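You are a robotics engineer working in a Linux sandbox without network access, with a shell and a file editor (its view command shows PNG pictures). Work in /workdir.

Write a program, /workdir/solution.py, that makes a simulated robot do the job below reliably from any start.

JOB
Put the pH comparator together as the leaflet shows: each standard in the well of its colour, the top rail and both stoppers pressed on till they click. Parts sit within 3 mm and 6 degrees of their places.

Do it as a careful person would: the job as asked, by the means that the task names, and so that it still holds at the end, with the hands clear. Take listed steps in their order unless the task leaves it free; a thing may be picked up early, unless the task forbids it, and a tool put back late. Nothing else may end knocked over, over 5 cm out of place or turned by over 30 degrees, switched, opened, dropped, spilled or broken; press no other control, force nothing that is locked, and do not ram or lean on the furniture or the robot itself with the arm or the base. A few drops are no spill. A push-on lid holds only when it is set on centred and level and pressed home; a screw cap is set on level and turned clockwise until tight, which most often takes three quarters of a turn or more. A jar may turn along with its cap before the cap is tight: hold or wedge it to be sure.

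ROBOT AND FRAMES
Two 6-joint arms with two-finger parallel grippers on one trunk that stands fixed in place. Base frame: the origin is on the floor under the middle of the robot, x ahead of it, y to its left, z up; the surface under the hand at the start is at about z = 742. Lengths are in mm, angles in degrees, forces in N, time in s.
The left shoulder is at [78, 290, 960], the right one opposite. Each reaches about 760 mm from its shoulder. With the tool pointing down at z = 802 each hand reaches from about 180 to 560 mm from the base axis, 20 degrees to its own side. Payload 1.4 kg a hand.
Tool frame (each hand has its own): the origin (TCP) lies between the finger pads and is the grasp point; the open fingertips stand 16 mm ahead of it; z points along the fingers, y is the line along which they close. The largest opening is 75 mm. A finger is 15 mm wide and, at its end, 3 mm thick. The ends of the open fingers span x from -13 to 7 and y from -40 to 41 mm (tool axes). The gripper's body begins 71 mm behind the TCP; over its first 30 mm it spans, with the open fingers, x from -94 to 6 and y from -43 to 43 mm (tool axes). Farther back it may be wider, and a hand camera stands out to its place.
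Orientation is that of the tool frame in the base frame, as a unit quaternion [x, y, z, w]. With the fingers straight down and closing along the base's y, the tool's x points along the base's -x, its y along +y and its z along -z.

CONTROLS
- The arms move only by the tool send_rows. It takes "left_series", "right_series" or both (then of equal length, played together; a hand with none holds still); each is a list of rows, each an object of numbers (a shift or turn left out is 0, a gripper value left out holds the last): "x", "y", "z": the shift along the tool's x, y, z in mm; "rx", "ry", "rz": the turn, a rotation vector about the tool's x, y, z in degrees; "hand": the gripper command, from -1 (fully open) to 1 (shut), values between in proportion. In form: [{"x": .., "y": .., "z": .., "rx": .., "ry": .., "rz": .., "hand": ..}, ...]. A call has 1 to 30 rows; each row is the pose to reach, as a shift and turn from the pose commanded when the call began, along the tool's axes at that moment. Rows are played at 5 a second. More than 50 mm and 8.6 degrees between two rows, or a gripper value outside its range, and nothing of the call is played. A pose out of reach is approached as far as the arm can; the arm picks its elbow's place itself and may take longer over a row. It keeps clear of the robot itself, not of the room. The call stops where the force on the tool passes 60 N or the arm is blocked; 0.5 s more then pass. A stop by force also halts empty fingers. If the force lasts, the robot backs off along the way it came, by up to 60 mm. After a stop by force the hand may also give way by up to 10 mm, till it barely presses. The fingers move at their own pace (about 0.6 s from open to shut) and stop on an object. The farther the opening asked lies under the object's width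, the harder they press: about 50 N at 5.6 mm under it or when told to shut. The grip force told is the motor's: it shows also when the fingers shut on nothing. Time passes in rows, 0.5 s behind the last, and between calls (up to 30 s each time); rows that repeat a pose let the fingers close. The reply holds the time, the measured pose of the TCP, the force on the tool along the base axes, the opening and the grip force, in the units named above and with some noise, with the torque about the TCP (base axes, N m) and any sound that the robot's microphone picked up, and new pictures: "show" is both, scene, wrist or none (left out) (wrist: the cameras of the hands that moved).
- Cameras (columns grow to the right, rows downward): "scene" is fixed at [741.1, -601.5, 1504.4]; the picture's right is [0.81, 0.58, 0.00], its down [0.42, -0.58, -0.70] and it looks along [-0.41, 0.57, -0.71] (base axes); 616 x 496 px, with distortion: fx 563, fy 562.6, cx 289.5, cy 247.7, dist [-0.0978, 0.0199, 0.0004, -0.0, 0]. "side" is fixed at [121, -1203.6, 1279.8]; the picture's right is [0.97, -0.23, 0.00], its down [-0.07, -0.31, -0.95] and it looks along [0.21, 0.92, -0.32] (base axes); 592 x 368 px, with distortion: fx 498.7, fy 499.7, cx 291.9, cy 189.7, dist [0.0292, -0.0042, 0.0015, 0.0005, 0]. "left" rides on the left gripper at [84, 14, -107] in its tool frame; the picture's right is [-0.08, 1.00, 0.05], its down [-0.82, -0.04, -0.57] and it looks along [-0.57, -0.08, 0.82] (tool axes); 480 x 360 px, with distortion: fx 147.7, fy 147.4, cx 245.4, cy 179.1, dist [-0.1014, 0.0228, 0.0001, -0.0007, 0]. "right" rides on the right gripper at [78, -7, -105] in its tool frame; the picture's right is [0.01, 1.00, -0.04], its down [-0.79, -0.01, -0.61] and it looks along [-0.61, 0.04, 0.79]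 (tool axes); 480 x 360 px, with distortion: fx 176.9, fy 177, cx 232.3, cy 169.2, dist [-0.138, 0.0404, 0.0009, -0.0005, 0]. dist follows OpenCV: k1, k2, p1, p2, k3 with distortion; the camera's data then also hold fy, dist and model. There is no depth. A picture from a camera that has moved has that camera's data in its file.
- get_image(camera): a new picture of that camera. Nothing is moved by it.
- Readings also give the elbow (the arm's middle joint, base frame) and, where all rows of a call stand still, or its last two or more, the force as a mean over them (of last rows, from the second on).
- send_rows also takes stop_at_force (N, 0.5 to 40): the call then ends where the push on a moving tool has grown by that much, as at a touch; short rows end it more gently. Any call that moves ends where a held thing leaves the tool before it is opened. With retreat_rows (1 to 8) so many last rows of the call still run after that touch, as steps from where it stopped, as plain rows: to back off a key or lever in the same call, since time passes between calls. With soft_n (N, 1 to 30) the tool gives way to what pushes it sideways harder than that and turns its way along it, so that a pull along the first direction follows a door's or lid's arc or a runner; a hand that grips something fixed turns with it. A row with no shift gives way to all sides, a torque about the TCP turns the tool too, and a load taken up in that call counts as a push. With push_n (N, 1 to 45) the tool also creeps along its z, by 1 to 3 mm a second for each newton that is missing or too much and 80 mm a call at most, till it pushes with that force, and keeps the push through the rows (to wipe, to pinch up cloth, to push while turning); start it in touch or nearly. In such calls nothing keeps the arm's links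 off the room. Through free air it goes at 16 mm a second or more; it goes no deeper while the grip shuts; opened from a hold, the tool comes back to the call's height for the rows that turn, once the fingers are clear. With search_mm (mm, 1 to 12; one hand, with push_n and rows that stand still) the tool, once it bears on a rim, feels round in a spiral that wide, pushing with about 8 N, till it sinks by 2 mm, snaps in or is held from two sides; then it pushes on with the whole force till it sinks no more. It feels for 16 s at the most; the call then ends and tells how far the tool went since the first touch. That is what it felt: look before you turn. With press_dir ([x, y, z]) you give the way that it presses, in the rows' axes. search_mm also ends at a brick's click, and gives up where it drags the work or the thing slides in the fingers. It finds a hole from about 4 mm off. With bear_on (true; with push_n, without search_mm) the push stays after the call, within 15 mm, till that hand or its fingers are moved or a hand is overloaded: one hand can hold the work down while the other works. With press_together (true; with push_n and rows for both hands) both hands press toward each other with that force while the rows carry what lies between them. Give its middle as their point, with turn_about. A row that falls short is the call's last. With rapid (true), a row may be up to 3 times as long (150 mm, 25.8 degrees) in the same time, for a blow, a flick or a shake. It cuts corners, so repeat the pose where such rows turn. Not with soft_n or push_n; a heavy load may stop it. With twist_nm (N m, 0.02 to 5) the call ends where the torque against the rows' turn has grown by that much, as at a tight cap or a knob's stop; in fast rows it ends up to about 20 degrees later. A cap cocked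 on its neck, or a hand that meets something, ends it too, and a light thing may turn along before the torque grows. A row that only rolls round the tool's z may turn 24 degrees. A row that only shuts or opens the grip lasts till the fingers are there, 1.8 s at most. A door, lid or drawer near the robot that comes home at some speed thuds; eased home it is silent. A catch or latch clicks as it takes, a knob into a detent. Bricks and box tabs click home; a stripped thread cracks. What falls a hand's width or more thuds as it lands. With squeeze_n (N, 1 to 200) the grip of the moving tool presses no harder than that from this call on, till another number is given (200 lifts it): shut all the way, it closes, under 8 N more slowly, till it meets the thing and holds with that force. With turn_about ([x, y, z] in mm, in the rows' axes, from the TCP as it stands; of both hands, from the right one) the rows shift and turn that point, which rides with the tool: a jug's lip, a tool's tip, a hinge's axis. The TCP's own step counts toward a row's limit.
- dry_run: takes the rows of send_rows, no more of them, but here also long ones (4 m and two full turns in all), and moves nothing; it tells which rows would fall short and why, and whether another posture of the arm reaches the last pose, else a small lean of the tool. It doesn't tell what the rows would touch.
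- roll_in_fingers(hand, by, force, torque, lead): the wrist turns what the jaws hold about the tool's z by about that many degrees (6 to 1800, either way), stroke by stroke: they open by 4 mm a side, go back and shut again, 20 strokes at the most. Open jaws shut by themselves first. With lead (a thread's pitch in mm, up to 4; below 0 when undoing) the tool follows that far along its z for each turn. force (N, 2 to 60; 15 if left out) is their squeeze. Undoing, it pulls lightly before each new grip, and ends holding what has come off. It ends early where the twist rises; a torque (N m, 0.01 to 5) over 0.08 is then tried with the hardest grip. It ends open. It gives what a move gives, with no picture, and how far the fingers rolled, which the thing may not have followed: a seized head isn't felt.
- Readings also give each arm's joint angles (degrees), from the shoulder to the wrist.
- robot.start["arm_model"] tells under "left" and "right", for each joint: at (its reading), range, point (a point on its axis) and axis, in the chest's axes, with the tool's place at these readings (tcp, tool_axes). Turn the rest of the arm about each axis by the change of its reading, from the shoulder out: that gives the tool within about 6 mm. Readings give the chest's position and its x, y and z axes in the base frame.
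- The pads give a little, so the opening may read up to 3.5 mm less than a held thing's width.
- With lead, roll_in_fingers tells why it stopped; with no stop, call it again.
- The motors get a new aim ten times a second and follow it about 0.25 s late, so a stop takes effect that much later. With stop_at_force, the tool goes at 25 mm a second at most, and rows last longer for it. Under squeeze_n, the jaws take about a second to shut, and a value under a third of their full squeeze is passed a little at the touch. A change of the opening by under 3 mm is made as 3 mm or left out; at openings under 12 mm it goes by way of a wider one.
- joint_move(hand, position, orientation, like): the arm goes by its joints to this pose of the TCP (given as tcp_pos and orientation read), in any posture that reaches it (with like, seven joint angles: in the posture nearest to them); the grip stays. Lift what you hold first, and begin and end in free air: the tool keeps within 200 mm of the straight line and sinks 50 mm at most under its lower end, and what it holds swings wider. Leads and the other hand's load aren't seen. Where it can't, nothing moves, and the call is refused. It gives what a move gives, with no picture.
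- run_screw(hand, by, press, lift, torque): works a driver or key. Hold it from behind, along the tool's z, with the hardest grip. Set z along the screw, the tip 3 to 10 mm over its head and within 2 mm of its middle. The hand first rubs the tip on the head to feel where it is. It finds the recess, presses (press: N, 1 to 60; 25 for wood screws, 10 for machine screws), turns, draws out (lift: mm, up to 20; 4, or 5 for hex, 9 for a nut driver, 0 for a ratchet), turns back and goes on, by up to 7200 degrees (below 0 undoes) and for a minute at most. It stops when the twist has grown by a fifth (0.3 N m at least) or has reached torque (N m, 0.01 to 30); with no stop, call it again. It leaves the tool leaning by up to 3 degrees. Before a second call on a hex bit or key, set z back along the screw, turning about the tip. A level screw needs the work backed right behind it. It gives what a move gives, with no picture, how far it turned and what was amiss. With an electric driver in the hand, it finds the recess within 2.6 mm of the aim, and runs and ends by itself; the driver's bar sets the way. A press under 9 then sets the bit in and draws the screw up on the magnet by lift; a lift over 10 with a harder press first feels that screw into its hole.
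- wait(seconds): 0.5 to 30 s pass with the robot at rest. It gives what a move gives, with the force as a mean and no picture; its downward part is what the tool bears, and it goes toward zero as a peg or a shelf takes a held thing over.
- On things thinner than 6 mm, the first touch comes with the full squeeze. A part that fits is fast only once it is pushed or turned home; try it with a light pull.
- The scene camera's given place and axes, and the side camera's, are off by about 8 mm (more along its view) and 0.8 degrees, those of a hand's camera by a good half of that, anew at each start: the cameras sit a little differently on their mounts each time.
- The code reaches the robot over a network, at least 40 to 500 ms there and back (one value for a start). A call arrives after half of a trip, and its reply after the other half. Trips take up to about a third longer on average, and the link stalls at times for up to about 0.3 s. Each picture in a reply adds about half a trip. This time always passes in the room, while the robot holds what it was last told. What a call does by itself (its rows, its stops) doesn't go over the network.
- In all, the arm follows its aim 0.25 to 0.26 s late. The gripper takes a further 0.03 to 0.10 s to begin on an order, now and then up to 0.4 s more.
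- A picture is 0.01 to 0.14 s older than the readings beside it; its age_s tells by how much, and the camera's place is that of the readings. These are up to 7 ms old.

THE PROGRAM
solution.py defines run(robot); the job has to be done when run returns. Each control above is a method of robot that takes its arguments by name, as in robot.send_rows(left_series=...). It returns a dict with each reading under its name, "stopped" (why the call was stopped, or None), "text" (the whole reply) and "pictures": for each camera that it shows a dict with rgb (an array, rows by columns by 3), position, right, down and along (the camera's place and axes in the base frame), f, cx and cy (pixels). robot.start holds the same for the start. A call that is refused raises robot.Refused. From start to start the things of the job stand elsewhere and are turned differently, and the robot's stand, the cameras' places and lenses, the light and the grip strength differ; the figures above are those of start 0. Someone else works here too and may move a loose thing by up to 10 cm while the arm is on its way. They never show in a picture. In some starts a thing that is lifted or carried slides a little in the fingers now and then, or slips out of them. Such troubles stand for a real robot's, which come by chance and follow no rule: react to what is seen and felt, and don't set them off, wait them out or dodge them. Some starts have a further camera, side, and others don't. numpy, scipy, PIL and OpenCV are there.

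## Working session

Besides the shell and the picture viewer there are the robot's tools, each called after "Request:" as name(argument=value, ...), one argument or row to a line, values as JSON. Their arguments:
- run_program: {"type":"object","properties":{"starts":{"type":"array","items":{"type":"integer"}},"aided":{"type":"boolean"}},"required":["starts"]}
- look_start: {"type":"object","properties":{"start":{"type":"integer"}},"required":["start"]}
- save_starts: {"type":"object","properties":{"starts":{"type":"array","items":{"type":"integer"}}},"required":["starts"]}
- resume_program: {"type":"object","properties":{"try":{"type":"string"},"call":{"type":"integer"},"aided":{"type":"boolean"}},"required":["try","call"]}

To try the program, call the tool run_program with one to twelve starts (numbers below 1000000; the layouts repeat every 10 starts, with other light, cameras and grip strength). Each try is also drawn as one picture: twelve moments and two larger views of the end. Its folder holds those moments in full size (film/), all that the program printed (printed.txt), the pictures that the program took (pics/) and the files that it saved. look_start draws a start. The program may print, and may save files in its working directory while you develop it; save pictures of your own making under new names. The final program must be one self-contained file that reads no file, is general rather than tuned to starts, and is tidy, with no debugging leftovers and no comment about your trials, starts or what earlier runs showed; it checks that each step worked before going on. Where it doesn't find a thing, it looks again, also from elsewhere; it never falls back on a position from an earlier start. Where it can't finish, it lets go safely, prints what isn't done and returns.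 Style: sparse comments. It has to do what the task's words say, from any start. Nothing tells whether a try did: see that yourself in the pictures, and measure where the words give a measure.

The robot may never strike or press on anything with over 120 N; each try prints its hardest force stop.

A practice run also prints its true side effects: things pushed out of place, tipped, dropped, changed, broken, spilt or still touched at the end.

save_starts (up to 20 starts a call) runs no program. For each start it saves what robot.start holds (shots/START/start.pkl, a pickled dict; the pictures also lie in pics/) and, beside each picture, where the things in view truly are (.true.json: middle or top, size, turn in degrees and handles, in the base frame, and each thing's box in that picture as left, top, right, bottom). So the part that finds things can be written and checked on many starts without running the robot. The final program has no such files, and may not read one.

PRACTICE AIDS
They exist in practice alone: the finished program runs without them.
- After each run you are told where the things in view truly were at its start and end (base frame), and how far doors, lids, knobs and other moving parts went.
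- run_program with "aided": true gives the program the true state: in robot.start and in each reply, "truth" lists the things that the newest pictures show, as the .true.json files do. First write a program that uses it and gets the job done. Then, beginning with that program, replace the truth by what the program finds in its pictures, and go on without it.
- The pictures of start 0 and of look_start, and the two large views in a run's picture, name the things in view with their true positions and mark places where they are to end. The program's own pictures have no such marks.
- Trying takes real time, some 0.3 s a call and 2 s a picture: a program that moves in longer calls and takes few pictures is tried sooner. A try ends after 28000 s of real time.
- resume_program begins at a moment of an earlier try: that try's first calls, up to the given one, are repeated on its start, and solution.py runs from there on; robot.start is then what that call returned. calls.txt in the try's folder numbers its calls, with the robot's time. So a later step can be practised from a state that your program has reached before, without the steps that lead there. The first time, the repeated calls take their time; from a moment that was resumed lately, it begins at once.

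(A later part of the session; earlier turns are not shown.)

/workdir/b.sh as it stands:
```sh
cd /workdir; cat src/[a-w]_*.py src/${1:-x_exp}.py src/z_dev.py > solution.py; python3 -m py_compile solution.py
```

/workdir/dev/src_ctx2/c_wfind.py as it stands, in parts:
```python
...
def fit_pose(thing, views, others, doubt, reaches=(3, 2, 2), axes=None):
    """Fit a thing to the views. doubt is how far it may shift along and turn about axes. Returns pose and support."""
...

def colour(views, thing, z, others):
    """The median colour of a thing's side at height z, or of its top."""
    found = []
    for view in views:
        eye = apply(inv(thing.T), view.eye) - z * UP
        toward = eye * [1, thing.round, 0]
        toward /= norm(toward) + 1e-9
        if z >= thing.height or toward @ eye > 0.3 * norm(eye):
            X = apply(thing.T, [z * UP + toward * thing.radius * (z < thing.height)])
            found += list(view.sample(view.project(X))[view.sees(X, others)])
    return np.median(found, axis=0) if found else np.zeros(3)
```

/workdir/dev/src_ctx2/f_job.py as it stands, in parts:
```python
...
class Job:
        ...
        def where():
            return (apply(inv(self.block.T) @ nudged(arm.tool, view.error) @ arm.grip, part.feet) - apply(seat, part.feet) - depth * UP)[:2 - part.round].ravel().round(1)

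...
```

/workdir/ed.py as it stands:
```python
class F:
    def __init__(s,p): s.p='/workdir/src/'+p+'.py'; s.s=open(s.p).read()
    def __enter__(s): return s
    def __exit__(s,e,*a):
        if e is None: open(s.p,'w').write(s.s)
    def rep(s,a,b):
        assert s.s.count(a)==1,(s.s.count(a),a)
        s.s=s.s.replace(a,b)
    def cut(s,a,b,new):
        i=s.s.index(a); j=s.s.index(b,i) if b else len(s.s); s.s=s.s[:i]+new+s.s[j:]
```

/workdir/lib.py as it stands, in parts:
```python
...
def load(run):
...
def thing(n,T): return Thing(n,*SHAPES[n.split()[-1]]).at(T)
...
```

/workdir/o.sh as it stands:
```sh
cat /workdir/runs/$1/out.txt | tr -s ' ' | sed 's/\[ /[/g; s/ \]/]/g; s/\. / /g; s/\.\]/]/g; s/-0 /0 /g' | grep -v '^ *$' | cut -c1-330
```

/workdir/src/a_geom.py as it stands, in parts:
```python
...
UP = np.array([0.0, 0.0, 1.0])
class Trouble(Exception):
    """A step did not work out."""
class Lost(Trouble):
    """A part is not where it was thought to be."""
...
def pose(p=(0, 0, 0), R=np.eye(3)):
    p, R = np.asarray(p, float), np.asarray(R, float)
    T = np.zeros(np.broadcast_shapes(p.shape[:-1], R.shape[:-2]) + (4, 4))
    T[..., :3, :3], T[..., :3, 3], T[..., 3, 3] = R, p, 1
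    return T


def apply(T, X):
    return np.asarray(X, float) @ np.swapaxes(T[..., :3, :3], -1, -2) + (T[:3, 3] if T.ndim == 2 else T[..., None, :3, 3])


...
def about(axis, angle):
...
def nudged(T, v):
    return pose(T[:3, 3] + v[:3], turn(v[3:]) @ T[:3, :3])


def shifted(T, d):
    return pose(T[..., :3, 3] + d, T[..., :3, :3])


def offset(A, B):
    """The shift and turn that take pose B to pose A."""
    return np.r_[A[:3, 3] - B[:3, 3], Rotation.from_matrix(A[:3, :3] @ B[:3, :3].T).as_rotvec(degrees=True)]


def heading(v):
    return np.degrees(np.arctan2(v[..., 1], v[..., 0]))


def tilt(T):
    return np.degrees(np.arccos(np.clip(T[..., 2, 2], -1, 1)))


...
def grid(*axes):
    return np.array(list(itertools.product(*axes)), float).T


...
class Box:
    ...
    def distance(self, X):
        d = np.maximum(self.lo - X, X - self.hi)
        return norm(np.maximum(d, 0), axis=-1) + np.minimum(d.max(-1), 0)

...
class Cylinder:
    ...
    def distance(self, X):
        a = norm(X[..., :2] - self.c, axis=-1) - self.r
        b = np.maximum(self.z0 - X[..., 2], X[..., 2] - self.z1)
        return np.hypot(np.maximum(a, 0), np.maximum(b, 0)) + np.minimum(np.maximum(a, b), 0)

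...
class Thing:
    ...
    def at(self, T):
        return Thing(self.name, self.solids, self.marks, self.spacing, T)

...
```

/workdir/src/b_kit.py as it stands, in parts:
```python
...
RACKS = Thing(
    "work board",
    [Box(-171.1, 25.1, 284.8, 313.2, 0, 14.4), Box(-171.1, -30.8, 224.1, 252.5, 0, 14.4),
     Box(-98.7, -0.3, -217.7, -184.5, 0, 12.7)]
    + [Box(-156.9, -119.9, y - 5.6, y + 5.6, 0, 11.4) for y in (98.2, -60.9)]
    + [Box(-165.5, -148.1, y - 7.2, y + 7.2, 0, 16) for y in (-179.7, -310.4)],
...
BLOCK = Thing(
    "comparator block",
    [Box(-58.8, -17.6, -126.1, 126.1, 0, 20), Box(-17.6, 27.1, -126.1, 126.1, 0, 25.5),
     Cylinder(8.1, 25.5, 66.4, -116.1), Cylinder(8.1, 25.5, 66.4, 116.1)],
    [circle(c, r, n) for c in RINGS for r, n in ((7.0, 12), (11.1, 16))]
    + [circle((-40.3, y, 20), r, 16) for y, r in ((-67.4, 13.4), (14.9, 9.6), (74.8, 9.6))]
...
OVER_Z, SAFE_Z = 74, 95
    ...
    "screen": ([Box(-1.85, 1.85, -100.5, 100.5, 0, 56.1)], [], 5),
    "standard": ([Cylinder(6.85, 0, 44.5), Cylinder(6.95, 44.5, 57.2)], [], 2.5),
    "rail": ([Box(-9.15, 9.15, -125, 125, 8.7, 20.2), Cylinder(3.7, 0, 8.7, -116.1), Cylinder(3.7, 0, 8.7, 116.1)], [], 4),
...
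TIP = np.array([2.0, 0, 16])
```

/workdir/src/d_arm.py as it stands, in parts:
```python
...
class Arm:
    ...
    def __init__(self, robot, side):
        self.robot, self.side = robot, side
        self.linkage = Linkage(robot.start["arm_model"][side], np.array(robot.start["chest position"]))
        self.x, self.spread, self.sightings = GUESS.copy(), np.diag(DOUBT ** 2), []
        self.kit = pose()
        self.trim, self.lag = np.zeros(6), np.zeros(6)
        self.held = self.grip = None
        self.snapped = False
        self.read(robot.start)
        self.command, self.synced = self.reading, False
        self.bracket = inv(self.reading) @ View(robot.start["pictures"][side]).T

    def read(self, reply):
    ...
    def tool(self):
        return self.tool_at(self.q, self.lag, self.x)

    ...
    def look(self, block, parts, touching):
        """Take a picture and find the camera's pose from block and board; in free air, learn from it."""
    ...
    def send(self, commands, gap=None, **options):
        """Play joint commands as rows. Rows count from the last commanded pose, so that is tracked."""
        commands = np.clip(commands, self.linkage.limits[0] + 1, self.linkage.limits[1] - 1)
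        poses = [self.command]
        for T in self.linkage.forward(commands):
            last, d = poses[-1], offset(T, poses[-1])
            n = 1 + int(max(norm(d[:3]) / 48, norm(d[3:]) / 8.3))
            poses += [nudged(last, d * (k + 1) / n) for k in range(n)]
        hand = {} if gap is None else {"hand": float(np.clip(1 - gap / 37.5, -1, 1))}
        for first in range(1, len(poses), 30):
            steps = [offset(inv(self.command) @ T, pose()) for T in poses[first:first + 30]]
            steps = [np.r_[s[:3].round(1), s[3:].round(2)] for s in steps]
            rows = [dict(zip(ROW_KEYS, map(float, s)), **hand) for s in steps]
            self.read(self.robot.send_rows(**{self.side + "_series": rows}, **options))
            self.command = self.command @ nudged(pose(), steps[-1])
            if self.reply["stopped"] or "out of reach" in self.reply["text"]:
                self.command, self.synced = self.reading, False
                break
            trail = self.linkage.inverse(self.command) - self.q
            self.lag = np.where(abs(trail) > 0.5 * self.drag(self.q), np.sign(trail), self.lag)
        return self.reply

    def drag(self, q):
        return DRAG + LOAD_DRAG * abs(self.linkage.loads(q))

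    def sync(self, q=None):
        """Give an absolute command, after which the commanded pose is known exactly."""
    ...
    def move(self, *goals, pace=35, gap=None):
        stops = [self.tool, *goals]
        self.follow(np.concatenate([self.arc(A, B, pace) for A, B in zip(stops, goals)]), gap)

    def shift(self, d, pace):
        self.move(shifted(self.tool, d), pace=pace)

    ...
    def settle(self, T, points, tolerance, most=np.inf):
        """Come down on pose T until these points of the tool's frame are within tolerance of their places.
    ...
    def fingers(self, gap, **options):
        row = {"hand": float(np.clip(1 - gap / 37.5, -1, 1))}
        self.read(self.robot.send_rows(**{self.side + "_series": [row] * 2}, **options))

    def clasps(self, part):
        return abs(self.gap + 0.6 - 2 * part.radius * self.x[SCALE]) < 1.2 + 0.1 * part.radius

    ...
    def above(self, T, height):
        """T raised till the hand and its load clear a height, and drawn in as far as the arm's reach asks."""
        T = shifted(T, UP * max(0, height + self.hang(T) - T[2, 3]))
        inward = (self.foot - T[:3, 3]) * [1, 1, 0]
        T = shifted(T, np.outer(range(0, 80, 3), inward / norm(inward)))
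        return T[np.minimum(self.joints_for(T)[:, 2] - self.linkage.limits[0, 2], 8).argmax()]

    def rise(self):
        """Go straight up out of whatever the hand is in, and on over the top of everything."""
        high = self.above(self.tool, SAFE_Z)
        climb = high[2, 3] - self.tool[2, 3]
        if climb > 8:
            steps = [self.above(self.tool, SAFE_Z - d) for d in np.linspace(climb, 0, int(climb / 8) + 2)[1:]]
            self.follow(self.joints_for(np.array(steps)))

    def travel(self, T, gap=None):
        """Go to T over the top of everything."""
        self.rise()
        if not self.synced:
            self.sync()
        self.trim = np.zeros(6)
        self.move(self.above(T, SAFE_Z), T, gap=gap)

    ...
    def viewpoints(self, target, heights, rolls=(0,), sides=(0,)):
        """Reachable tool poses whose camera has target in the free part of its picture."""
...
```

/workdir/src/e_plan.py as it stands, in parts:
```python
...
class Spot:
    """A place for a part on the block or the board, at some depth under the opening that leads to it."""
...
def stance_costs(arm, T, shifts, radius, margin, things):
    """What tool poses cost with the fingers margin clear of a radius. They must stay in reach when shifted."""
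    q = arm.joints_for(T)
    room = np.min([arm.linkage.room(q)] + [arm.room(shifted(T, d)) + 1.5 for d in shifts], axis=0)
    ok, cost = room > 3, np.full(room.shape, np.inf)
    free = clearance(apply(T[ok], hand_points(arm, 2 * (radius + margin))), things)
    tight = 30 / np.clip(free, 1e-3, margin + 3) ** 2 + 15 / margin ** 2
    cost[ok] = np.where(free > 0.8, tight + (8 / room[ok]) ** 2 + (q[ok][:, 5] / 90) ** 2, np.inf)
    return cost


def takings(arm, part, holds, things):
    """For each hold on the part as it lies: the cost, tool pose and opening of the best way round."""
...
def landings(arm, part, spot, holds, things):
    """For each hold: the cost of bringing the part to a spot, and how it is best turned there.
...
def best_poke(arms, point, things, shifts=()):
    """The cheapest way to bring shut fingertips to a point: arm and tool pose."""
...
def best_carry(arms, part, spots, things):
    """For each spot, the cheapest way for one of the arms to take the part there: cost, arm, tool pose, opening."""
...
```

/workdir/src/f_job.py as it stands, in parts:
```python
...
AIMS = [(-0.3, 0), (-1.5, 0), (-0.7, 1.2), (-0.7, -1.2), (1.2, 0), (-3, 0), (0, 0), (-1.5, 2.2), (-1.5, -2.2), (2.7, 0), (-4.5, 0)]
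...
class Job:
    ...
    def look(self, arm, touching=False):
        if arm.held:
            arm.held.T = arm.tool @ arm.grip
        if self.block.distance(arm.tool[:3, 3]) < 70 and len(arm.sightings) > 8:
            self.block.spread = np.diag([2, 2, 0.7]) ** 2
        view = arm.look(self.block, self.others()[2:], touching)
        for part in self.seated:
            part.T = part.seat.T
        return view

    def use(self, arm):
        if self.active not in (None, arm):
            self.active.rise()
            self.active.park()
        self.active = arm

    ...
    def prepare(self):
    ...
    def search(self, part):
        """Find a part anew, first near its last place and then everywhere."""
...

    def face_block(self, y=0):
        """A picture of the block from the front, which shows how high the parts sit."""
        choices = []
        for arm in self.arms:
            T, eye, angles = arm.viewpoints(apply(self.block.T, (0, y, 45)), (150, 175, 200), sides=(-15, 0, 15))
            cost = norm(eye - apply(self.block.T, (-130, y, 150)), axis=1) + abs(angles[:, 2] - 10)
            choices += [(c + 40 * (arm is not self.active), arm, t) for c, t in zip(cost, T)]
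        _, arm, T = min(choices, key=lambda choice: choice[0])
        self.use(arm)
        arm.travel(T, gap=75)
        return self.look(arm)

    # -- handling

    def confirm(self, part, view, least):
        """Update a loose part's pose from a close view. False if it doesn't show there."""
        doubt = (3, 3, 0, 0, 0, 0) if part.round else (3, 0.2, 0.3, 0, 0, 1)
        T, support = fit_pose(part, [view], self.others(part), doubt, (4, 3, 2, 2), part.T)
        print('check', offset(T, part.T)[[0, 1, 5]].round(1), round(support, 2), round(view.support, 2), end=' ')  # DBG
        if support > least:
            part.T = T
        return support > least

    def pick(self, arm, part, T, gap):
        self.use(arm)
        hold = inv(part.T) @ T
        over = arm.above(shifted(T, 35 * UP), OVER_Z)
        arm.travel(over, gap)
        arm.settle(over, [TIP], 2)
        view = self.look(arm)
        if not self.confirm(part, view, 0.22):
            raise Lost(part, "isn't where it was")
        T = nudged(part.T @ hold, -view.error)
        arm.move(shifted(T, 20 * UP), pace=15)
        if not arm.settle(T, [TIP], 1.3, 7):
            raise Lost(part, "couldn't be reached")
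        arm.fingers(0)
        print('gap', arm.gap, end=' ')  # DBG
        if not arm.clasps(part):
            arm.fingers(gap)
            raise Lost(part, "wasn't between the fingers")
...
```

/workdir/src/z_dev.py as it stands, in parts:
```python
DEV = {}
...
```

```bash
cd /workdir && sh o.sh 017_start4 | head -30; ls runs/017_start4; cat runs/017_start4/printed.txt | tail -5
```

```text
opal screen left 39 3.5 1.9 check [-0.3 0 -0.2] 0.7 0.53 2.4 1.4 2.7 1.1 gap 2.9 check [0.6 0 0.1] 0.22 0.66 grip [-1.1 0.8 0.7 -0.5 0.1 -0.1]
 in hand [-0.2 0 0.1 0.4 -0.3 0.4] 0.35 0.61 lean 0 2.5 1.2 
 in hand [-0.1 0.2 -0.1 -0.1 -0.1 0.5] 0.32 0.64 2.2 1.6 0.8 at [0.1 0.9 21.8 -0.4 0.9 21.3] then [1.9 -0.5 17.6 1 -0.5 18.1] 18.0 [-0.2 0.3 3.8] 
 in hand [-0.1 0.1 -0.1 0.1 -0.2 0.5] 0.4 0.63 1.6 1.7 1.0 0.9 at [0 2.3 20.7 -0.4 2.3 20.8] then [2.1 1.4 17.5 1.7 1.4 18.5] 18.0 [-0.4 0 4] 
 in hand [0 0.1 -0.2 0 -0.1 0.5] 0.39 0.64 1.2 0.9 at [1.4 1.4 20.5 1.7 1.4 20.5] then [3.2 0.7 17.7 3.3 0.7 18.5] 18.0 [0 -0.5 2.9] 
 in hand [-0.2 0.1 -0.1 0 -0.2 0.5] 0.35 0.63 2.3 1.2 1.8 0.6 at [-1.3 0.3 20.6 -1 0.3 20.4] then [0.5 -1 17.6 0.8 -1 18.3] 18.0 [0.4 -0.4 4.1] 
 in hand [-0.1 0 -0.1 0.1 -0.2 0.5] 0.44 0.64 0.6 at [0.3 -1.5 21.7 0.3 -1.5 21.1] then [1.9 -3.2 17.2 1.3 -3.2 18] 18.0 [-0.8 0.2 2.5] 
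 in hand [0.1 0.1 -0.1 -0.1 -0.1 0.4] 0.33 0.65 1.6 0.7 at [0.5 2.5 21 -0.3 2.5 20.5] then [2.8 0.8 17.3 1.3 0.9 18.2] 18.0 [-0.8 -0.3 2.7] 
 in hand [-0.1 0 0 0.2 -0.2 0.4] 0.3 0.63 1.7 1.5 1.0 2.0 1.3 0.9 at [0.4 -0.6 21.5 0.6 -0.6 21.7] then [2.8 -2.3 17.5 3 -2.2 18.8] 18.0 [-0.2 -0.5 4.6] 
 in hand [0.1 0.2 -0.2 -0.2 0 0.3] 0.33 0.65 1.3 1.1 0.6 at [2.4 1.4 21.8 2.3 1.4 22] then [3.9 0.7 17.8 3.8 0.7 18.9] 18.0 [-0.8 -0.3 2.1] 
 in hand [0.1 0.1 -0.2 -0.2 -0.1 0.4] 0.31 0.63 1.7 1.0 2.1 0.9 at [-2.6 2.2 20.4 -2.5 2.2 20.6] then [-0.4 0.1 16.8 -0.5 0.1 18.8] 18.0 [0.5 0.1 1.9] 
 in hand [-0.1 0.1 0 0.1 -0.2 0.4] 0.3 0.64 1.4 2.2 1.5 1.0 at [-0.6 -3.5 20.9 0.2 -3.5 21.1] then [-0.2 -5.4 15.6 0.3 -5.4 18.2] 18.0 [-0.5 0.1 2.7] 
 in hand [-0.1 0.1 -0.1 0.1 -0.2 0.5] 0.5 0.63 0.9 0.7 at [-0.7 4.5 20.9 -0.4 4.5 21.3] then [0.4 4.6 17.7 0.6 4.6 18.9] 18.0 [-1.8 -0.1 3.2] Traceback (most recent call last):
 File "solution.py", line 1312, in run
 main(Spy())
 ~~~~^^^^^^^
 File "solution.py", line 1266, in main
 job.fit(part)
 ~~~~~~~^^^^^^
 File "solution.py", line 1251, in fit
 self.put(arm, spot)
 ~~~~~~~~^^^^^^^^^^^
 File "solution.py", line 1194, in put
 raise Trouble(f"the {part.name} won't go in")
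<run_path>.Trouble: the opal screen won't go in
calls.txt
film
film.png
log.pkl
out.txt
pics
printed.txt
solution.py
solution.py", line 1194, in put
    raise Trouble(f"the {part.name} won't go in")
<run_path>.Trouble: the opal screen won't go in

 cpu 32 pics 51
```

View /workdir/start0/pics/000_scene.png

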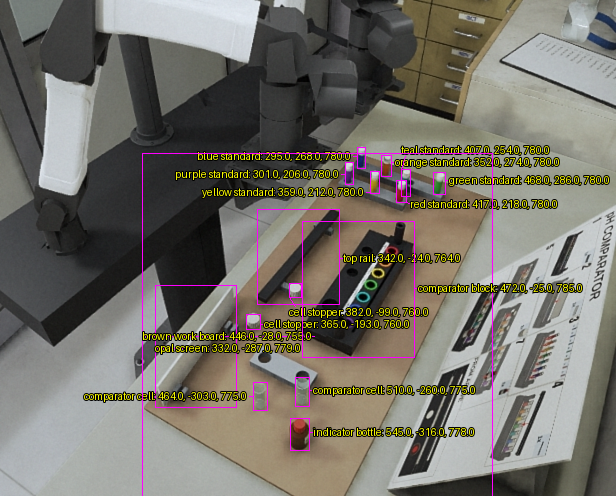

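```bash
cd /workdir && cat t4.py | head -60; cat tr.py
```

```text
import sys; sys.path.insert(0,'dev')
from blk import *
np.set_printoptions(suppress=True,precision=2,linewidth=200)
D=pickle.load(open('runs/005_start0/D.pkl','rb')); st=pickle.load(open('shots/0/start.pkl','rb'))
K=Kin(st['arm_model']['right'],np.array(st['chest position']))
def Q(o):
    q0=np.array(o['right_joint angles'])[J]
    def f(q):
        p,R,P,A=K.fk(q); return np.r_[(q-q0)/.03,(p-o['right_tcp_pos'])/.06,(P[2]-o['right_elbow'])/.1]
    return lsq(f,q0,1)[0]
from base import ori
Qs=[Q(o) for _,_,o in D]
for nd,na in((9,9),(1,1),(1,2),(2,2),(9,1)):
    p,R=np.array([490.,-80,880]),ori(6,20); cur=K.ik(p,R)[0]; out=[]
    for (tag,qs,o),q in zip(D,Qs):
        p0,R0,_,_=K.fk(cur); p1,R1,_,_=K.fk(qs[-1]); cur=qs[-1]
        p=p+R@(R0.T@(p1-p0)).round(nd); R=R@rotv(np.radians(Rot.from_matrix(R0.T@R1).as_rotvec(degrees=True).round(na)))
        out.append(K.ik(p,R,q)[0]-q)
    out=np.array(out); print(nd,na)
    for a,b in((96,104),(120,128),(158,168),(178,188),(248,258),(268,278),(278,284)): print('  ',a,out[a:b].mean(0))
import json,glob
def truth(s):
    T={}
    for f in glob.glob(f'shots/{s}/pics/*.true.json'):
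        for t in json.load(open(f))['things']:
            T[(t['name'],tuple(t.get('centre',t.get('top',[]))))]=t
    return sorted(T.values(),key=lambda t:t['name'].split()[-1]+t['name'])
if __name__=='__main__':
  for s in list(range(10))+[10]:
    print(s)
    for t in truth(s):
        print('  ',t['name'][:10].ljust(10),*[int(x) for x in t['centre']],'|',*[int(x) for x in t['size']],'|',int(t['yaw']),t['tilt'],'|',*[int(x) for x in t['foot_top_z']],*[k for k in t if k not in('name','centre','size','yaw','tilt','foot_top_z','box')])
```

```bash
cd /workdir && export OMP_NUM_THREADS=1 OPENBLAS_NUM_THREADS=1 && cat > t.py <<'E'
from lib import *
def others(v,n): return [RACKS,BLOCK.at(v.block)]+[thing(k,T) for k,T in v.parts.items() if k!=n]
for run in sys.argv[1:]:
    L,V,arms=load('runs/'+run); print(run)
    for k,v in enumerate(V):
        if v.held and not V[k-1].held:
            n=v.held; hov,tch=V[k-2],V[k-1]
            err=offset(hov.tool,hov.model)
            g=inv(nudged(tch.model,err))@tch.parts[n]
            part=thing(n,pose())
            # centre and align
            ax=g[:3,2]*[1,0,1]; ax/=norm(ax)
            ey=np.array([0,np.sign(g[1,0]) if not part.round else 1,0]); R=np.c_[ey,np.cross(ax,ey),ax]
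            c=apply(inv(g),TIP*0.6); c=c*[0,not part.round,1]; p=apply(g,c)*[1,0,1]
            G=pose(p-R@c,R)
            out=[]
            for j in (0,1,2):
                w=V[k+j]
                if w.held!=n: break
                fits=[fit_pose(part.at(w.tool@pose((0,y,0))@G),[w],others(w,n),(0.7,1,0.7,0.7,0.5,0.5),(4,3,2,2),w.tool) for y in (0,-1.5,1.5)]
                T,s=max(fits,key=lambda f:f[1])
                D=inv(w.tool)@T@inv(G)
                out.append(f"{offset(D,pose()).round(1)} foot {(apply(inv(w.tool)@T,[0,0,0])-G[:3,3]).round(1)} {s:.2f}/{fits[0][1]:.2f}")
            print(n[:10].ljust(10),v.side[0],' | '.join(out[:2]).replace('  ',' ').replace('[ ','[').replace('. ',' ').replace('-0 ','0 '))
E
python3 t.py 017_start1 017_start4 017_start3 013_start0
```

```text
017_start1
opal scree l [0.1 0.6 0 -0.1 0  0.3] foot [0.1 0.7 0 ] 0.50/0.50 | [0.5 0.8 0.1 -0.1 -0.1 0.4] foot [0.4 0.8 0.1] 0.60/0.56
purple sta l [-0.4 0.5 0.6 -0.1 -0.3 0.1] foot [-0.7 0.6 0.8] 0.47/0.44 | [-0.5 0.6 0.8 0.1 -0.4 0 ] foot [-0.8 0.6 1 ] 0.43/0.38
blue stand l [-0.8 -0.2 0.4 -0.3 -0.5 0.1] foot [-1.2 0  0.7] 0.34/0.32 | [-0.3 0.7 0.8 0.3 -0.4 -0.1] foot [-0.6 0.4 1 ] 0.35/0.31
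teal stand l [-0.2 0.1 0.7 -0.2 -0.4 0 ] foot [-0.5 0.2 0.9] 0.45/0.44 | [0.2 -0.3 0.7 -0.6 -0.2 0.2] foot [0 0.2 0.8] 0.36/0.31
green stan l [-0.7 0.3 0.5 -0.4 -0.6 0.1] foot [-1.2 0.6 0.8] 0.38/0.35 | [-0.4 0.1 0.7 -0.4 -0.5 0.1] foot [-0.8 0.5 0.9] 0.39/0.37
yellow sta l [-0.7 0.5 -0.1 0.1 -0.4 0 ] foot [-1  0.4 0.1] 0.55/0.55 | [0 -0.3 0.5 -0.3 -0.2 0.1] foot [-0.1 0  0.6] 0.39/0.37
orange sta l [-0.5 0.1 0.6 -0.3 -0.6 0 ] foot [-1  0.4 0.8] 0.37/0.35 | [-0.3 0.7 0.6 0.3 -0.4 -0.1] foot [-0.6 0.4 0.8] 0.51/0.49
red standa l [-0.1 0.7 0.6 0.5 -0.4 -0.1] foot [-0.5 0.2 0.8] 0.46/0.37 | [-0.1 0.9 0.5 0.6 -0.3 -0.1] foot [-0.4 0.3 0.6] 0.39/0.33
top rail   l [0.1 0.3 0.5 0.5 -0.1 -0.5] foot [0 0.1 0.5] 0.58/0.58 | [0  0.6 0  0.4 -0.4 -0.4] foot [-0.2 0.5 0 ] 0.65/0.65
middle cel r [-0.3 0.6 0.3 0 -0.1 0 ] foot [-0.4 0.7 0.3] 0.40/0.39 | [-0.2 0.1 0.6 0 -0.2 0 ] foot [-0.3 0.1 0.7] 0.50/0.50
outer cell l [-0.4 -0.5 0 -0.3 -0.2 0.1] foot [-0.5 -0.2 0.1] 0.41/0.40 | [0  1 -0.4 0  0.1 0 ] foot [0.1 1 -0.4] 0.52/0.48
middle sto r [0.7 0.5 0.3 0.2 0.1 -0.1] foot [0.7 0.5 0.3] 0.29/0.29 | [0.6 -0.1 0.1 -0.2 -0.2 0.1] foot [0.5 0 0.2] 0.30/0.29
outer stop r [0.6 0.8 0.7 0.2 0.1 -0.1] foot [0.6 0.7 0.7] 0.32/0.26 | [1.5 0.5 1 -0.1 0  0 ] foot [1.5 0.5 1 ] 0.36/0.36
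017_start4
opal scree l [-0.1 0.6 0.2 0 -0.1 0.4] foot [-0.2 0.6 0.2] 0.61/0.61 | [-0.4 0.8 0.2 0 -0.1 0.4] foot [-0.4 0.8 0.2] 0.58/0.46
017_start3
opal scree r [0.8 -0.1 0.4 0 -0.5 0.5] foot [0.3 -0.1 0.4] 0.59/0.59 | [0.6 -0.1 0.2 0.2 -0.3 0.4] foot [0.3 -0.2 0.3] 0.58/0.58
purple sta l [0.1 -0.1 0.2 0.4 -0.2 -0.1] foot [-0.1 -0.5 0.3] 0.60/0.60 | [-0.2 -0.1 0.3 0.1 -0.3 0 ] foot [-0.4 -0.2 0.4] 0.47/0.47
purple sta r [-0.6 0.1 0.2 0.1 -0.5 -0.1] foot [-1.1 0  0.5] 0.61/0.61 | [-0.4 0.2 0  0.1 -0.1 0 ] foot [-0.5 0.2 0 ] 0.60/0.58
blue stand l [-0.5 0  0.4 0.2 -0.3 -0.1] foot [-0.7 -0.2 0.6] 0.63/0.63 | [-0.4 -0.2 0.3 -0.1 -0.3 0.1] foot [-0.6 -0.1 0.5] 0.51/0.51
teal stand l [0 -0.1 0.6 -0.4 -0.2 0.2] foot [-0.1 0.3 0.7] 0.58/0.58 | [0.1 0.6 0.5 0.3 -0.2 -0.1] foot [0  0.3 0.6] 0.49/0.44
green stan l [0.2 0.1 0.4 -0.4 -0.2 0.2] foot [0 0.5 0.5] 0.60/0.60 | [0.3 0.8 0.3 0.1 0 -0.1] foot [0.2 0.7 0.3] 0.51/0.45
yellow sta l [-0.6 -0.1 0.1 0 -0.4 0 ] foot [-0.9 -0.1 0.3] 0.58/0.56 | [-0.4 0.2 0.2 -0.1 -0.3 0 ] foot [-0.6 0.2 0.4] 0.50/0.50
orange sta l [-0.9 -0.1 0.4 -0.2 -0.5 0 ] foot [-1.3 0  0.7] 0.56/0.55 | [-0.8 0.3 0.2 0.4 -0.4 -0.1] foot [-1.1 -0.1 0.4] 0.49/0.49
red standa l [-0.3 -0.1 0.5 0.2 -0.4 -0.1] foot [-0.7 -0.3 0.7] 0.54/0.54 | [-0.5 0.1 0.5 0.1 -0.4 -0.1] foot [-0.8 -0.1 0.7] 0.50/0.50
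top rail   l [0.7 0.3 0.7 0.1 -0.4 0.3] foot [0.2 -0.3 0.1] 0.71/0.71 | [0.6 0.3 0.6 0.4 -0.5 0.3] foot [0 -0.5 -0.1] 0.52/0.50
middle cel r [-0.5 0.5 0.3 0.4 -0.2 -0.1] foot [-0.6 0.3 0.4] 0.41/0.39 | [-0.5 -0.5 0.3 -0.2 -0.2 0.1] foot [-0.6 -0.4 0.4] 0.50/0.49
outer cell r [-0.3 0.7 0.3 0.1 -0.1 0 ] foot [-0.4 0.6 0.4] 0.45/0.44 | [-0.3 0.5 -0.3 0.4 0 -0.2] foot [-0.3 0.1 -0.3] 0.57/0.56
middle sto r [-0.4 -0.2 0.1 0.1 -0.1 0 ] foot [-0.4 -0.2 0.1] 0.48/0.48 | [-0.3 -0.2 0 -0.2 -0.1 0 ] foot [-0.4 -0.1 0 ] 0.48/0.45
outer stop l [-0.5 -1.9 -0.3 0.2 0 0 ] foot [-0.5 -1.9 -0.3] 0.38/0.31 | [-0.6 0 -0.4 0 -0.1 0 ] foot [-0.7 0 -0.4] 0.51/0.51
indicator  r [-0.7 0.2 1.1 -0.1 -0.5 0.1] foot [-1  0.3 1.2] 0.54/0.54 | [-0.1 0.3 0.7 -0.1 -0.4 0 ] foot [-0.4 0.4 0.8] 0.52/0.51
013_start0
opal scree r [0.2 -0.1 0.4 0.1 -0.2 0.2] foot [0 -0.2 0.5] 0.61/0.61 | [0  0  0.1 0 -0.1 0 ] foot [-0.1 0  0.1] 0.72/0.72
purple sta r [-0.2 0.1 0.3 -0.6 -0.4 0.2] foot [-0.6 0.8 0.5] 0.52/0.52 | [-0.2 -0.3 0.4 -0.3 -0.6 0.1] foot [-0.7 0.1 0.6] 0.63/0.63
blue stand l [-0.4 0.5 0.2 0 -0.4 0 ] foot [-0.7 0.4 0.4] 0.37/0.37 | [-0.3 1.2 0.3 0.5 -0.4 -0.2] foot [-0.7 0.7 0.6] 0.55/0.52
teal stand l [-0.7 0.2 0.1 -0.3 -0.3 0 ] foot [-1  0.4 0.3] 0.44/0.43 | [-0.6 -0.2 0.1 -0.3 -0.5 0.1] foot [-1  0.1 0.3] 0.39/0.35
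green stan l [-0.5 0.1 0.4 -0.5 -0.6 0.1] foot [-1  0.6 0.6] 0.42/0.39 | [-0.1 0.2 0.3 -0.3 -0.3 0 ] foot [-0.4 0.4 0.4] 0.47/0.44
yellow sta l [-0.7 0  0.2 -0.2 -0.4 0 ] foot [-1.1 0.2 0.3] 0.40/0.39 | [-0.5 0.4 0.1 0.6 -0.4 -0.1] foot [-0.9 -0.1 0.2] 0.65/0.65
orange sta l [-0.6 -0.2 -0.1 -0.2 -0.4 0 ] foot [-0.9 0  0 ] 0.42/0.42 | [-0.7 0.3 0.2 -0.3 -0.4 0 ] foot [-1  0.6 0.3] 0.48/0.45
red standa l [-0.5 -0.1 0.4 -0.2 -0.5 0 ] foot [-1  0.1 0.6] 0.41/0.39 | [-0.3 0.8 0.2 0.4 -0.3 -0.1] foot [-0.5 0.4 0.3] 0.42/0.40
top rail   r [0  0.1 0.1 0.6 0.1 0 ] foot [0.1 -0.2 0 ] 0.76/0.76 | [0  0.1 0.1 0.3 0 -0.1] foot [0 -0.1 0.1] 0.43/0.43
middle cel r [-0.4 0.9 0  0.2 -0.3 0 ] foot [-0.6 0.8 0.1] 0.46/0.44 | [-0.1 -0.2 0.1 -0.6 -0.4 0.1] foot [-0.5 0.2 0.2] 0.46/0.46
outer cell r [-0.9 0.4 -0.3 -0.1 -0.2 0 ] foot [-1.1 0.5 -0.3] 0.36/0.36 | [-0.7 -0.3 0 -0.2 -0.1 0 ] foot [-0.8 -0.1 0 ] 0.48/0.47
middle sto r [-0.5 0.8 -0.1 0  0  0 ] foot [-0.5 0.8 -0.1] 0.42/0.40 | [-0.5 0.5 -0.1 0  0  0 ] foot [-0.5 0.5 -0.1] 0.39/0.39
outer stop r [-0.4 0.4 0.1 -0.1 0  0 ] foot [-0.4 0.5 0.1] 0.38/0.38 | [-0.2 0.5 -0.1 0  0 0 ] foot [-0.2 0.5 -0.1] 0.43/0.43
indicator  r [-0.4 0.5 0.8 0 -0.7 0 ] foot [-0.8 0.5 0.8] 0.60/0.60 | [0.1 0.4 -0.1 -0.1 -0.3 0 ] foot [-0.1 0.4 0 ] 0.50/0.50
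```

```bash
cd /workdir && cp -r src dev/src_ctx3 && cat > t.py <<'E'
from ed import F
with F('b_kit') as f:
    f.rep('Cylinder(6.85, 0, 44.5)','Cylinder(6.85, 1, 44.5)')
with F('c_wfind') as f:
    f.rep('''def colour(views''','''def refit(thing, view, others, axes, guesses):
    """The best fit from several guesses, each a nudge along and about axes, its doubt and a handicap."""
    fits = [fit_pose(thing.at(axes @ nudged(pose(), v) @ inv(axes) @ thing.T), [view], others, doubt, (4, 3, 2, 2), axes)
            for v, doubt, _ in guesses]
    return fits[np.argmax([fit[1] - guess[2] for fit, guess in zip(fits, guesses)])]


def colour(views''')
with F('d_arm') as f:
    f.rep('''        self.snapped = False
        self.read(robot.start)''','''        self.snapped, self.shunned = False, []
        self.read(robot.start)''')
    f.rep('''            self.lag = np.where(abs(trail) > 0.5 * self.drag(self.q), np.sign(trail), self.lag)
        return self.reply
''','''            self.lag = np.where(abs(trail) > 0.5 * self.drag(self.q), np.sign(trail), self.lag)
        if self.held:
            self.held.T = self.tool @ self.grip
            if not self.clasps(self.held):
                part, self.held = self.held, None
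                raise Lost(part, "slipped out")
''')
with F('e_plan') as f:
    f.rep('''    return cost


def takings''','''    return cost + sum(25 * np.exp(-(norm(q - bad, axis=-1) / 15) ** 2) for bad in arm.shunned)


def takings''')
with F('f_job') as f:
    f.rep('''        if arm.held:
            arm.held.T = arm.tool @ arm.grip
''','')
    f.cut('''    def face_block(''',None,'''    def face_block(self, y=0):
        """A picture of the block from the front, which shows how high the parts sit."""
        for height in (150, 230, 300):
            choices = []
            for arm in [arm for arm in self.arms if arm.held] or self.arms:
                T, eye, angles = arm.viewpoints(apply(self.block.T, (0, y, 45)), range(150, 301, 25), sides=(-15, 0, 15))
                cost = norm(eye - apply(self.block.T, (-130, y, height)), axis=1) + abs(angles[:, 2] - 10)
                choices += [(c + 40 * (arm is not self.active), arm, t) for c, t in zip(cost, T)]
            _, arm, T = min(choices, key=lambda choice: choice[0])
            self.use(arm)
            arm.travel(arm.above(T, SAFE_Z), None if arm.held else 75)
            view = self.look(arm)
            if view.support:
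                return view
        raise Trouble("the block can't be made out")

    # -- handling

    def confirm(self, part, view):
        """Update a loose part's pose from a close view. False if it doesn't show there."""
        doubt = (3, 3, 0, 0, 0, 0) if part.round else (3, 0.2, 0.3, 0, 0, 1)
        guesses = [((x, y, 0, 0, 0, 0), doubt, 0.05 * bool(x or y)) for x in (-6, 0, 6) for y in (0, -6, 6)[:1 + 2 * part.round]]
        T, support = refit(part, view, self.others(part), part.T, guesses)
        print('check', offset(T, part.T)[[0, 1, 5]].round(1), round(support, 2), round(view.support, 2), end=' ')  # DBG
        moved = norm(apply(T, part.feet) - apply(part.T, part.feet), axis=1).max()
        part.T = T
        return support > 0.22 + 0.015 * moved and (part.round or moved < 4)

    def pick(self, arm, part, T, gap):
        self.use(arm)
        hold = inv(part.T) @ T
        over = arm.above(shifted(T, 35 * UP), OVER_Z)
        arm.travel(over, gap)
        arm.settle(over, [TIP], 2)
        view = self.look(arm)
        if not self.confirm(part, view):
            raise Lost(part, "isn't where it was")
        T = nudged(part.T @ hold, -view.error)
        arm.move(shifted(T, 20 * UP), pace=15)
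        if not arm.settle(T, [TIP], 1.3, 7):
            raise Lost(part, "couldn't be reached")
        arm.fingers(0)
        if not arm.clasps(part):
            arm.fingers(gap)
            raise Lost(part, "wasn't between the fingers")
        # The pads centre and align the part; what the hand is off along them stays.
        off = offset(inv(nudged(arm.tool, view.error)) @ part.T @ hold, pose())
        print('gap', arm.gap, 'off', off.round(1))  # DBG
        arm.held, arm.grip = part, nudged(pose(), off * [1, 0, 1, 0, 1, 0]) @ inv(hold)
        arm.shift(30 * UP, 8)

    def in_hand(self, arm):
        """A picture that tells where the block is and how the part sits between the fingers."""
        part, view = arm.held, self.look(arm)
        across = view.tool[:3, 1]
        axes = pose(apply(view.tool, TIP / 2), about(2, heading(across) - 90))
        guesses = [((0, y, 0, 0, 0, 0), (0.5, 1, 0.5, 0.7, 0.5, 0.5), 0.02 * abs(y)) for y in (0, -1.5, 1.5)]
        guesses += [((0, 0, -z, 0, a, 0), (0.7, 1, 2, 0.7, 2, 0.5), 0.12) for z in (0, 3, 6) for a in (-12, -7, -3, 0, 3, 7, 12)]
        T, support = refit(part.at(view.tool @ arm.grip), view, self.others(part), axes, guesses)
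        view.grip = inv(view.tool) @ T
        print('\\n  in hand', offset(view.grip @ inv(arm.grip), pose()).round(1), round(support, 2), round(view.support, 2), end=' ')  # DBG
        if norm(apply(view.grip, part.feet) - apply(arm.grip, part.feet), axis=1).max() > 3:
            print('SLID', end=' ')  # DBG
            arm.grip = view.grip
        return view

    def put(self, arm, spot):
        """Set the held part into a spot and let go. False if it doesn't go in."""
        part, aims, near = arm.held, list(AIMS), False

        def tool(height, along=0, across=0):
            T = spot.T @ pose(height * UP, R) @ inv(view.grip)
            return nudged(shifted(T, along * np.cross(T[:3, 1], UP) + across * T[:3, 1]), -view.error)

        def miss():
            return apply(inv(spot.T) @ nudged(arm.tool, view.error) @ view.grip, part.feet) - part.feet @ R.T

        def over_spot():
            return (view.support or spot.base is RACKS) and abs(miss()[:, :2]).max() < 12

        for _ in range(len(AIMS)):
            if not near:
                (cost,), (R,) = landings(arm, part, spot, inv(arm.grip)[None], self.others(part))
                if cost == np.inf:
                    return False
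                leaning, T = tilt(R) > 1, spot.T @ pose(spot.over * UP, R) @ inv(arm.grip)
                print('  lean', round(tilt(R)), end=' ')  # DBG
                arm.travel(T)
                arm.settle(T, apply(arm.grip, part.feet), 2)
                view = self.in_hand(arm)
                near = over_spot()
                if near:
                    arm.move(tool(spot.depth + 14), pace=10)
            if near:
                view = self.in_hand(arm)
                near = over_spot() and arm.synced
            if not near:
                self.face_block()
                continue
            arm.settle(tool(spot.depth + 3, *aims.pop(0)), apply(view.grip, part.feet), 0.8, 7)
            print('at', miss()[:2 - part.round].ravel().round(1), end=' ')  # DBG
            arm.shift((spot.depth - miss()[:, 2].mean() - (1.5 if leaning or not spot.depth else 5.5)) * UP, 3)
            print('then', miss()[:2 - part.round].ravel().round(1), round(spot.depth), arm.force, end=' ')  # DBG
            if abs(miss()[:, :2]).max() < 1.3 if leaning else miss()[:, 2].max() < max(spot.depth - 2.5, 2):
                break
            arm.shift(14 * UP, 8)
        else:
            return False
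        if spot.depth and not leaning:
            arm.shift(-(miss()[:, 2].max() + 3) * UP, 4)
        print('\\n  seated', miss()[:2 - part.round].ravel().round(1), arm.force, 'block', offset(self.block.T, pose())[[0, 1, 5]].round(1))  # DBG
        arm.held, part.T = None, spot.T
        arm.fingers(arm.gap + 7 + tilt(R) / 6)
        if leaning:
            arm.shift(spot.T[:3, 0] * (3 - R[0, 2] * (part.height - 8)), 2)
        arm.rise()
        return True

    def lifts(self, part, view):
        """How far the two ends of a part's foot are seen to be over its seat, or None if it isn't seen there."""
        levels = np.linspace(0, part.seat.depth, int(part.seat.depth / 4) + 2)
        doubt = (0.2, 0.2, 1, 0, 0, 0) if part.round else (0.2, 2, 1, 0.5, 0, 0)
        guesses = [((0, 0, (a + b) / 2, np.degrees((b - a) / 2 / part.length), 0, 0), doubt, 0.03 * bool(a or b))
                   for a, b in (zip(levels, levels) if part.round else itertools.product(levels, levels))]
        T, support = refit(part.at(part.seat.T), view, self.others(part), part.seat.T, guesses)
        lifts = apply(inv(part.seat.T) @ T, part.feet)[:, 2]
        print('  lifts', lifts.round(1), offset(T, part.seat.T).round(1), round(support, 2), round(view.support, 2))  # DBG
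        return lifts if support > 0.2 else None

    def poke(self, point, shifts=()):
        """Bring shut fingertips to a point given in the block's frame."""
        for _ in range(3):
            planned = self.block.T
            arm, T = best_poke(self.arms, apply(planned, point), self.others(), shifts)
            self.use(arm)
            arm.travel(shifted(T, 22 * UP), 0)
            view = self.look(arm)
            if view.support and norm(apply(self.block.T, point) - apply(planned, point)) < 6:
                arm.settle(nudged(self.block.T @ inv(planned) @ T, -view.error), [TIP], 1.2)
                return arm
            self.face_block()
        raise Trouble("the fingers can't be lined up on the block")

    def press(self, part, y, lift, force):
        """Press on a part that sits lift too high. True if it clicks."""
        arm = self.poke(apply(part.seat.local, (0, y, part.height + lift + 4)))
        arm.snapped = False
        arm.shift(-6 * UP, 3)
        arm.press(TIP, force)
        arm.rise()
        return arm.snapped

    def ease_in(self, part, lifts):
        """Help a part that sits high: push the screen's end off the slot's rim, or press lightly."""
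        end = np.sign(lifts[1] - lifts[0])
        if part.kind == "screen" and lifts.max() > part.seat.depth - 3 > lifts.min():
            way = -end * self.block.T[:3, 1]
            arm = self.poke(apply(part.seat.local, (0, end * (part.length + 8), part.height + lifts.max() - 7)), [10 * way])
            arm.shift(10 * way, 1.5)
            arm.shift(-10 * way, 4)
            arm.rise()
        else:
            self.press(part, 0.5 * end * part.feet[1, 1], lifts.max(), 8)

    def spare_spots(self, part):
        """Places where a part can stand for a while."""
        if part.kind == "standard":
            return [Spot(self.block, pose((-40.3, y, 7.5)), 12.5) for y in (14.9, 74.8, -67.4)]
        if part.kind == "screen":
            return []
        X = grid(range(-165, 70, 20), range(-200, 201, 20), (0,)).T
        spine = np.linspace(*part.feet, 9) + 5 * UP
        room = np.min([thing.distance(X[:, None] + spine).min(1) for thing in self.others(part)], axis=0)
        X = X[room > part.radius + 12]
        X = X[np.argsort(norm(X - np.mean([arm.foot for arm in self.arms], axis=0) - [330, 0, 0], axis=1))]
        return [Spot(RACKS, pose(p)) for p in X[:24:4]]

    def route(self, part):
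        """The next carry toward the part's seat: straight there, or to a spot where it can change hands."""
        things = self.others(part)
        best, spot = best_carry(self.arms, part, [part.seat], things)[0], part.seat
        spots = self.spare_spots(part) if best[0] > 15 else []
        for relay, way in zip(spots, best_carry(self.arms, part, spots, things) if spots else ()):
            cost = way[0] + (3 if relay.depth else 10)
            if cost < best[0]:
                cost += best_carry(self.arms, part.at(relay.T), [part.seat], things)[0][0]
            if cost < best[0]:
                best, spot = (cost, *way[1:]), relay
        if best[1] is None:
            raise Lost(part, "is out of reach")
        print(part.name, best[1].side, round(180 - tilt(best[2])), round(best[0]), 'relay' * (spot is not part.seat), end=' ')  # DBG
        return (*best[1:], spot)

    def set_aside(self, arm):
        if not any(self.put(arm, spot) for spot in self.spare_spots(arm.held)):
            raise Trouble(f"the {arm.held.name} won't go in")

    def carry(self, part):
        arm, T, gap, spot = self.route(part)
        self.pick(arm, part, T, gap)
        arm.snapped = False
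        for _ in range(1 if part.round else 3):
            if self.put(arm, spot):
                if spot is part.seat:
                    part.fast = arm.snapped
                    self.seated.append(part)
                return
            arm.shunned.append(arm.q)
        self.set_aside(arm)

    def secure(self, part):
        """See that a part that was set in sits right, and press it till it clicks if it is meant to."""
        for k in range(6):
            y = part.seat.local[1, 3]
            lifts = self.lifts(part, self.look(self.active)) if part.round and not k else None
            if lifts is None or lifts.max() > 2.5:
                lifts = self.lifts(part, self.face_block(y))
            if lifts is None:
                break
            if lifts.max() > 3.5:
                self.ease_in(part, lifts)
            elif part.kind in ("rail", "stopper") and not part.fast:
                part.fast = self.press(part, (0, 0.6, -0.6)[k % 3] * part.feet[1, 1], lifts.max(), 48)
            else:
                return
        self.seated.remove(part)
        raise Lost(part, "doesn't sit right")

    def fit(self, part):
        for _ in range(8):
            try:
                self.carry(part)
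                if part in self.seated:
                    return self.secure(part)
            except Lost as lost:
                print('!!', lost)
                self.active.shunned.append(self.active.q)
                self.search(part)
        raise Trouble(f"the {part.name} couldn't be put in")

''')
E
python3 t.py && cat > src/x_full.py <<'E'

def main(robot):
    job = Job(robot); DEV['job'] = job
    job.prepare()
    for part in job.parts:
        for arm in job.arms: arm.shunned = []
        job.fit(part)
    job.use(None)
E
sh b.sh x_full && grep -n "touching" src/*.py
```

```text
src/d_arm.py:155:    def look(self, block, parts, touching):
src/d_arm.py:161:        spread = A @ self.spread @ A.T + JITTER * (9 if touching else 1)
src/d_arm.py:163:        if seen and not touching:
src/f_job.py:46:    def look(self, arm, touching=False):
src/f_job.py:49:        view = arm.look(self.block, self.others()[2:], touching)
```

```bash
cd /workdir && cat > t.py <<'E'
from ed import F
with F('d_arm') as f:
    f.rep('parts, touching):','parts):')
    f.rep(' * (9 if touching else 1)','')
    f.rep('if seen and not touching:','if seen:')
    f.rep("from block and board; in free air, learn from it.","from block and board, and learn from it.")
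    f.rep("Take a picture and find the","Take a picture, find the")
with F('f_job') as f:
    f.rep(', touching=False','')
    f.rep(', touching)',')')
E
python3 t.py; sh b.sh x_full
```

```text
(no output)
```

Request:
run_program(
  starts=[4,5],
  aided=true,
)

```text
start 4: the program ran to its end; ended at 949 s after 351 calls; force stops 0; side effects: none; picture: runs/018_start4/film.png
truly, at the start (base frame, mm): green standard middle [379.0, 254.0, 768.0], turned 15.0 degrees; purple standard middle [419.0, 327.0, 768.0], turned -93.0 degrees; orange standard middle [323.0, 240.0, 768.0], turned 67.0 degrees; blue standard middle [364.0, 314.0, 768.0], turned 87.0 degrees; red standard middle [251.0, 262.0, 768.0], turned 76.0 degrees; teal standard middle [268.0, 226.0, 768.0], turned 75.0 degrees; yellow standard middle [308.0, 300.0, 768.0], turned 163.0 degrees; opal screen middle [403.0, -250.0, 767.0], turned 100.0 degrees; comparator cell middle [369.0, -128.0, 763.0], turned 130.0 degrees; comparator cell middle [532.0, -214.0, 763.0], turned 61.0 degrees; indicator bottle middle [591.0, -258.0, 766.0], turned -95.0 degrees; top rail middle [308.0, 72.0, 751.0], turned -68.0 degrees; cell stopper middle [408.0, -385.0, 740.0], turned -42.0 degrees; cell stopper middle [308.0, -151.0, 740.0], turned -133.0 degrees; brown work board middle [442.0, 20.0, 743.0], turned -76.0 degrees; comparator block middle [466.0, 26.0, 772.0], turned -76.0 degrees
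truly, at the end (base frame, mm): green standard middle [482.0, 29.0, 775.0], turned 45.0 degrees; purple standard middle [504.0, -59.0, 775.0], turned -93.0 degrees; orange standard middle [467.0, 88.0, 775.0], turned 137.0 degrees; blue standard middle [496.0, -29.0, 775.0], turned 75.0 degrees; red standard middle [251.0, 262.0, 768.0], turned 76.0 degrees; teal standard middle [489.0, 0.0, 775.0], turned 4.0 degrees; yellow standard middle [475.0, 59.0, 775.0], turned 123.0 degrees; opal screen middle [497.0, 33.0, 774.0], turned 104.0 degrees; comparator cell middle [369.0, -128.0, 763.0], turned 130.0 degrees; comparator cell middle [532.0, -214.0, 763.0], turned 61.0 degrees; indicator bottle middle [591.0, -258.0, 766.0], turned -95.0 degrees; top rail middle [300.0, 70.0, 748.0], turned -72.0 degrees; cell stopper middle [408.0, -385.0, 740.0], turned -42.0 degrees; cell stopper middle [308.0, -151.0, 740.0], turned -133.0 degrees; comparator block middle [466.0, 25.0, 772.0], turned -76.0 degrees; brown work board middle [442.0, 20.0, 743.0], turned -76.0 degrees
or: matmul: Input operand 0 does not have enough dimensions (has 0, gufunc core with signature (n?,k),(k,m?)->(n?,m?) requires 1)

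 cpu 43 pics 77

start 5: the program ran to its end; ended at 1290 s after 444 calls; force stops 0; side effects: none; picture: runs/018_start5/film.png
truly, at the start (base frame, mm): green standard middle [335.0, 217.0, 783.0], turned 12.0 degrees; purple standard middle [400.0, 162.0, 783.0], turned -66.0 degrees; orange standard middle [457.0, 169.0, 783.0], turned -68.0 degrees; blue standard middle [463.0, 211.0, 783.0], turned -41.0 degrees; red standard middle [401.0, 203.0, 783.0], turned -50.0 degrees; teal standard middle [342.0, 155.0, 783.0], turned -113.0 degrees; yellow standard middle [507.0, 238.0, 783.0], turned 179.0 degrees; opal screen middle [404.0, -339.0, 782.0], turned 97.0 degrees; comparator cell middle [352.0, -188.0, 778.0], turned -4.0 degrees; comparator cell middle [509.0, -337.0, 778.0], turned 38.0 degrees; indicator bottle middle [513.0, -471.0, 773.0], turned -177.0 degrees; top rail middle [398.0, -69.0, 766.0], turned 97.0 degrees; cell stopper middle [430.0, -306.0, 762.0], turned -54.0 degrees; cell stopper middle [536.0, -245.0, 762.0], turned 114.0 degrees; brown work board middle [492.0, -74.0, 758.0], turned -83.0 degrees; comparator block middle [517.0, -71.0, 787.0], turned -83.0 degrees
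truly, at the end (base frame, mm): green standard middle [534.0, -68.0, 790.0], turned -38.0 degrees; purple standard middle [546.0, -160.0, 790.0], turned -116.0 degrees; orange standard middle [526.0, -8.0, 790.0], turned -48.0 degrees; blue standard middle [542.0, -130.0, 790.0], turned -92.0 degrees; red standard middle [523.0, 23.0, 790.0], turned -20.0 degrees; teal standard middle [538.0, -99.0, 790.0], turned -163.0 degrees; yellow standard middle [530.0, -39.0, 790.0], turned 178.0 degrees; opal screen middle [549.0, -66.0, 789.0], turned -83.0 degrees; comparator cell middle [352.0, -188.0, 778.0], turned -4.0 degrees; comparator cell middle [509.0, -337.0, 778.0], turned 38.0 degrees; indicator bottle middle [513.0, -471.0, 773.0], turned -177.0 degrees; top rail middle [465.0, -88.0, 763.0], turned 97.0 degrees; cell stopper middle [430.0, -306.0, 762.0], turned -54.0 degrees; cell stopper middle [536.0, -245.0, 762.0], turned 114.0 degrees; brown work board middle [492.0, -74.0, 758.0], turned -83.0 degrees; comparator block middle [518.0, -71.0, 787.0], turned -83.0 degrees
", line 1374, in fit
    raise Trouble(f"the {part.name} couldn't be put in")
<run_path>.Trouble: the top rail couldn't be put in

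 cpu 85 pics 120
```

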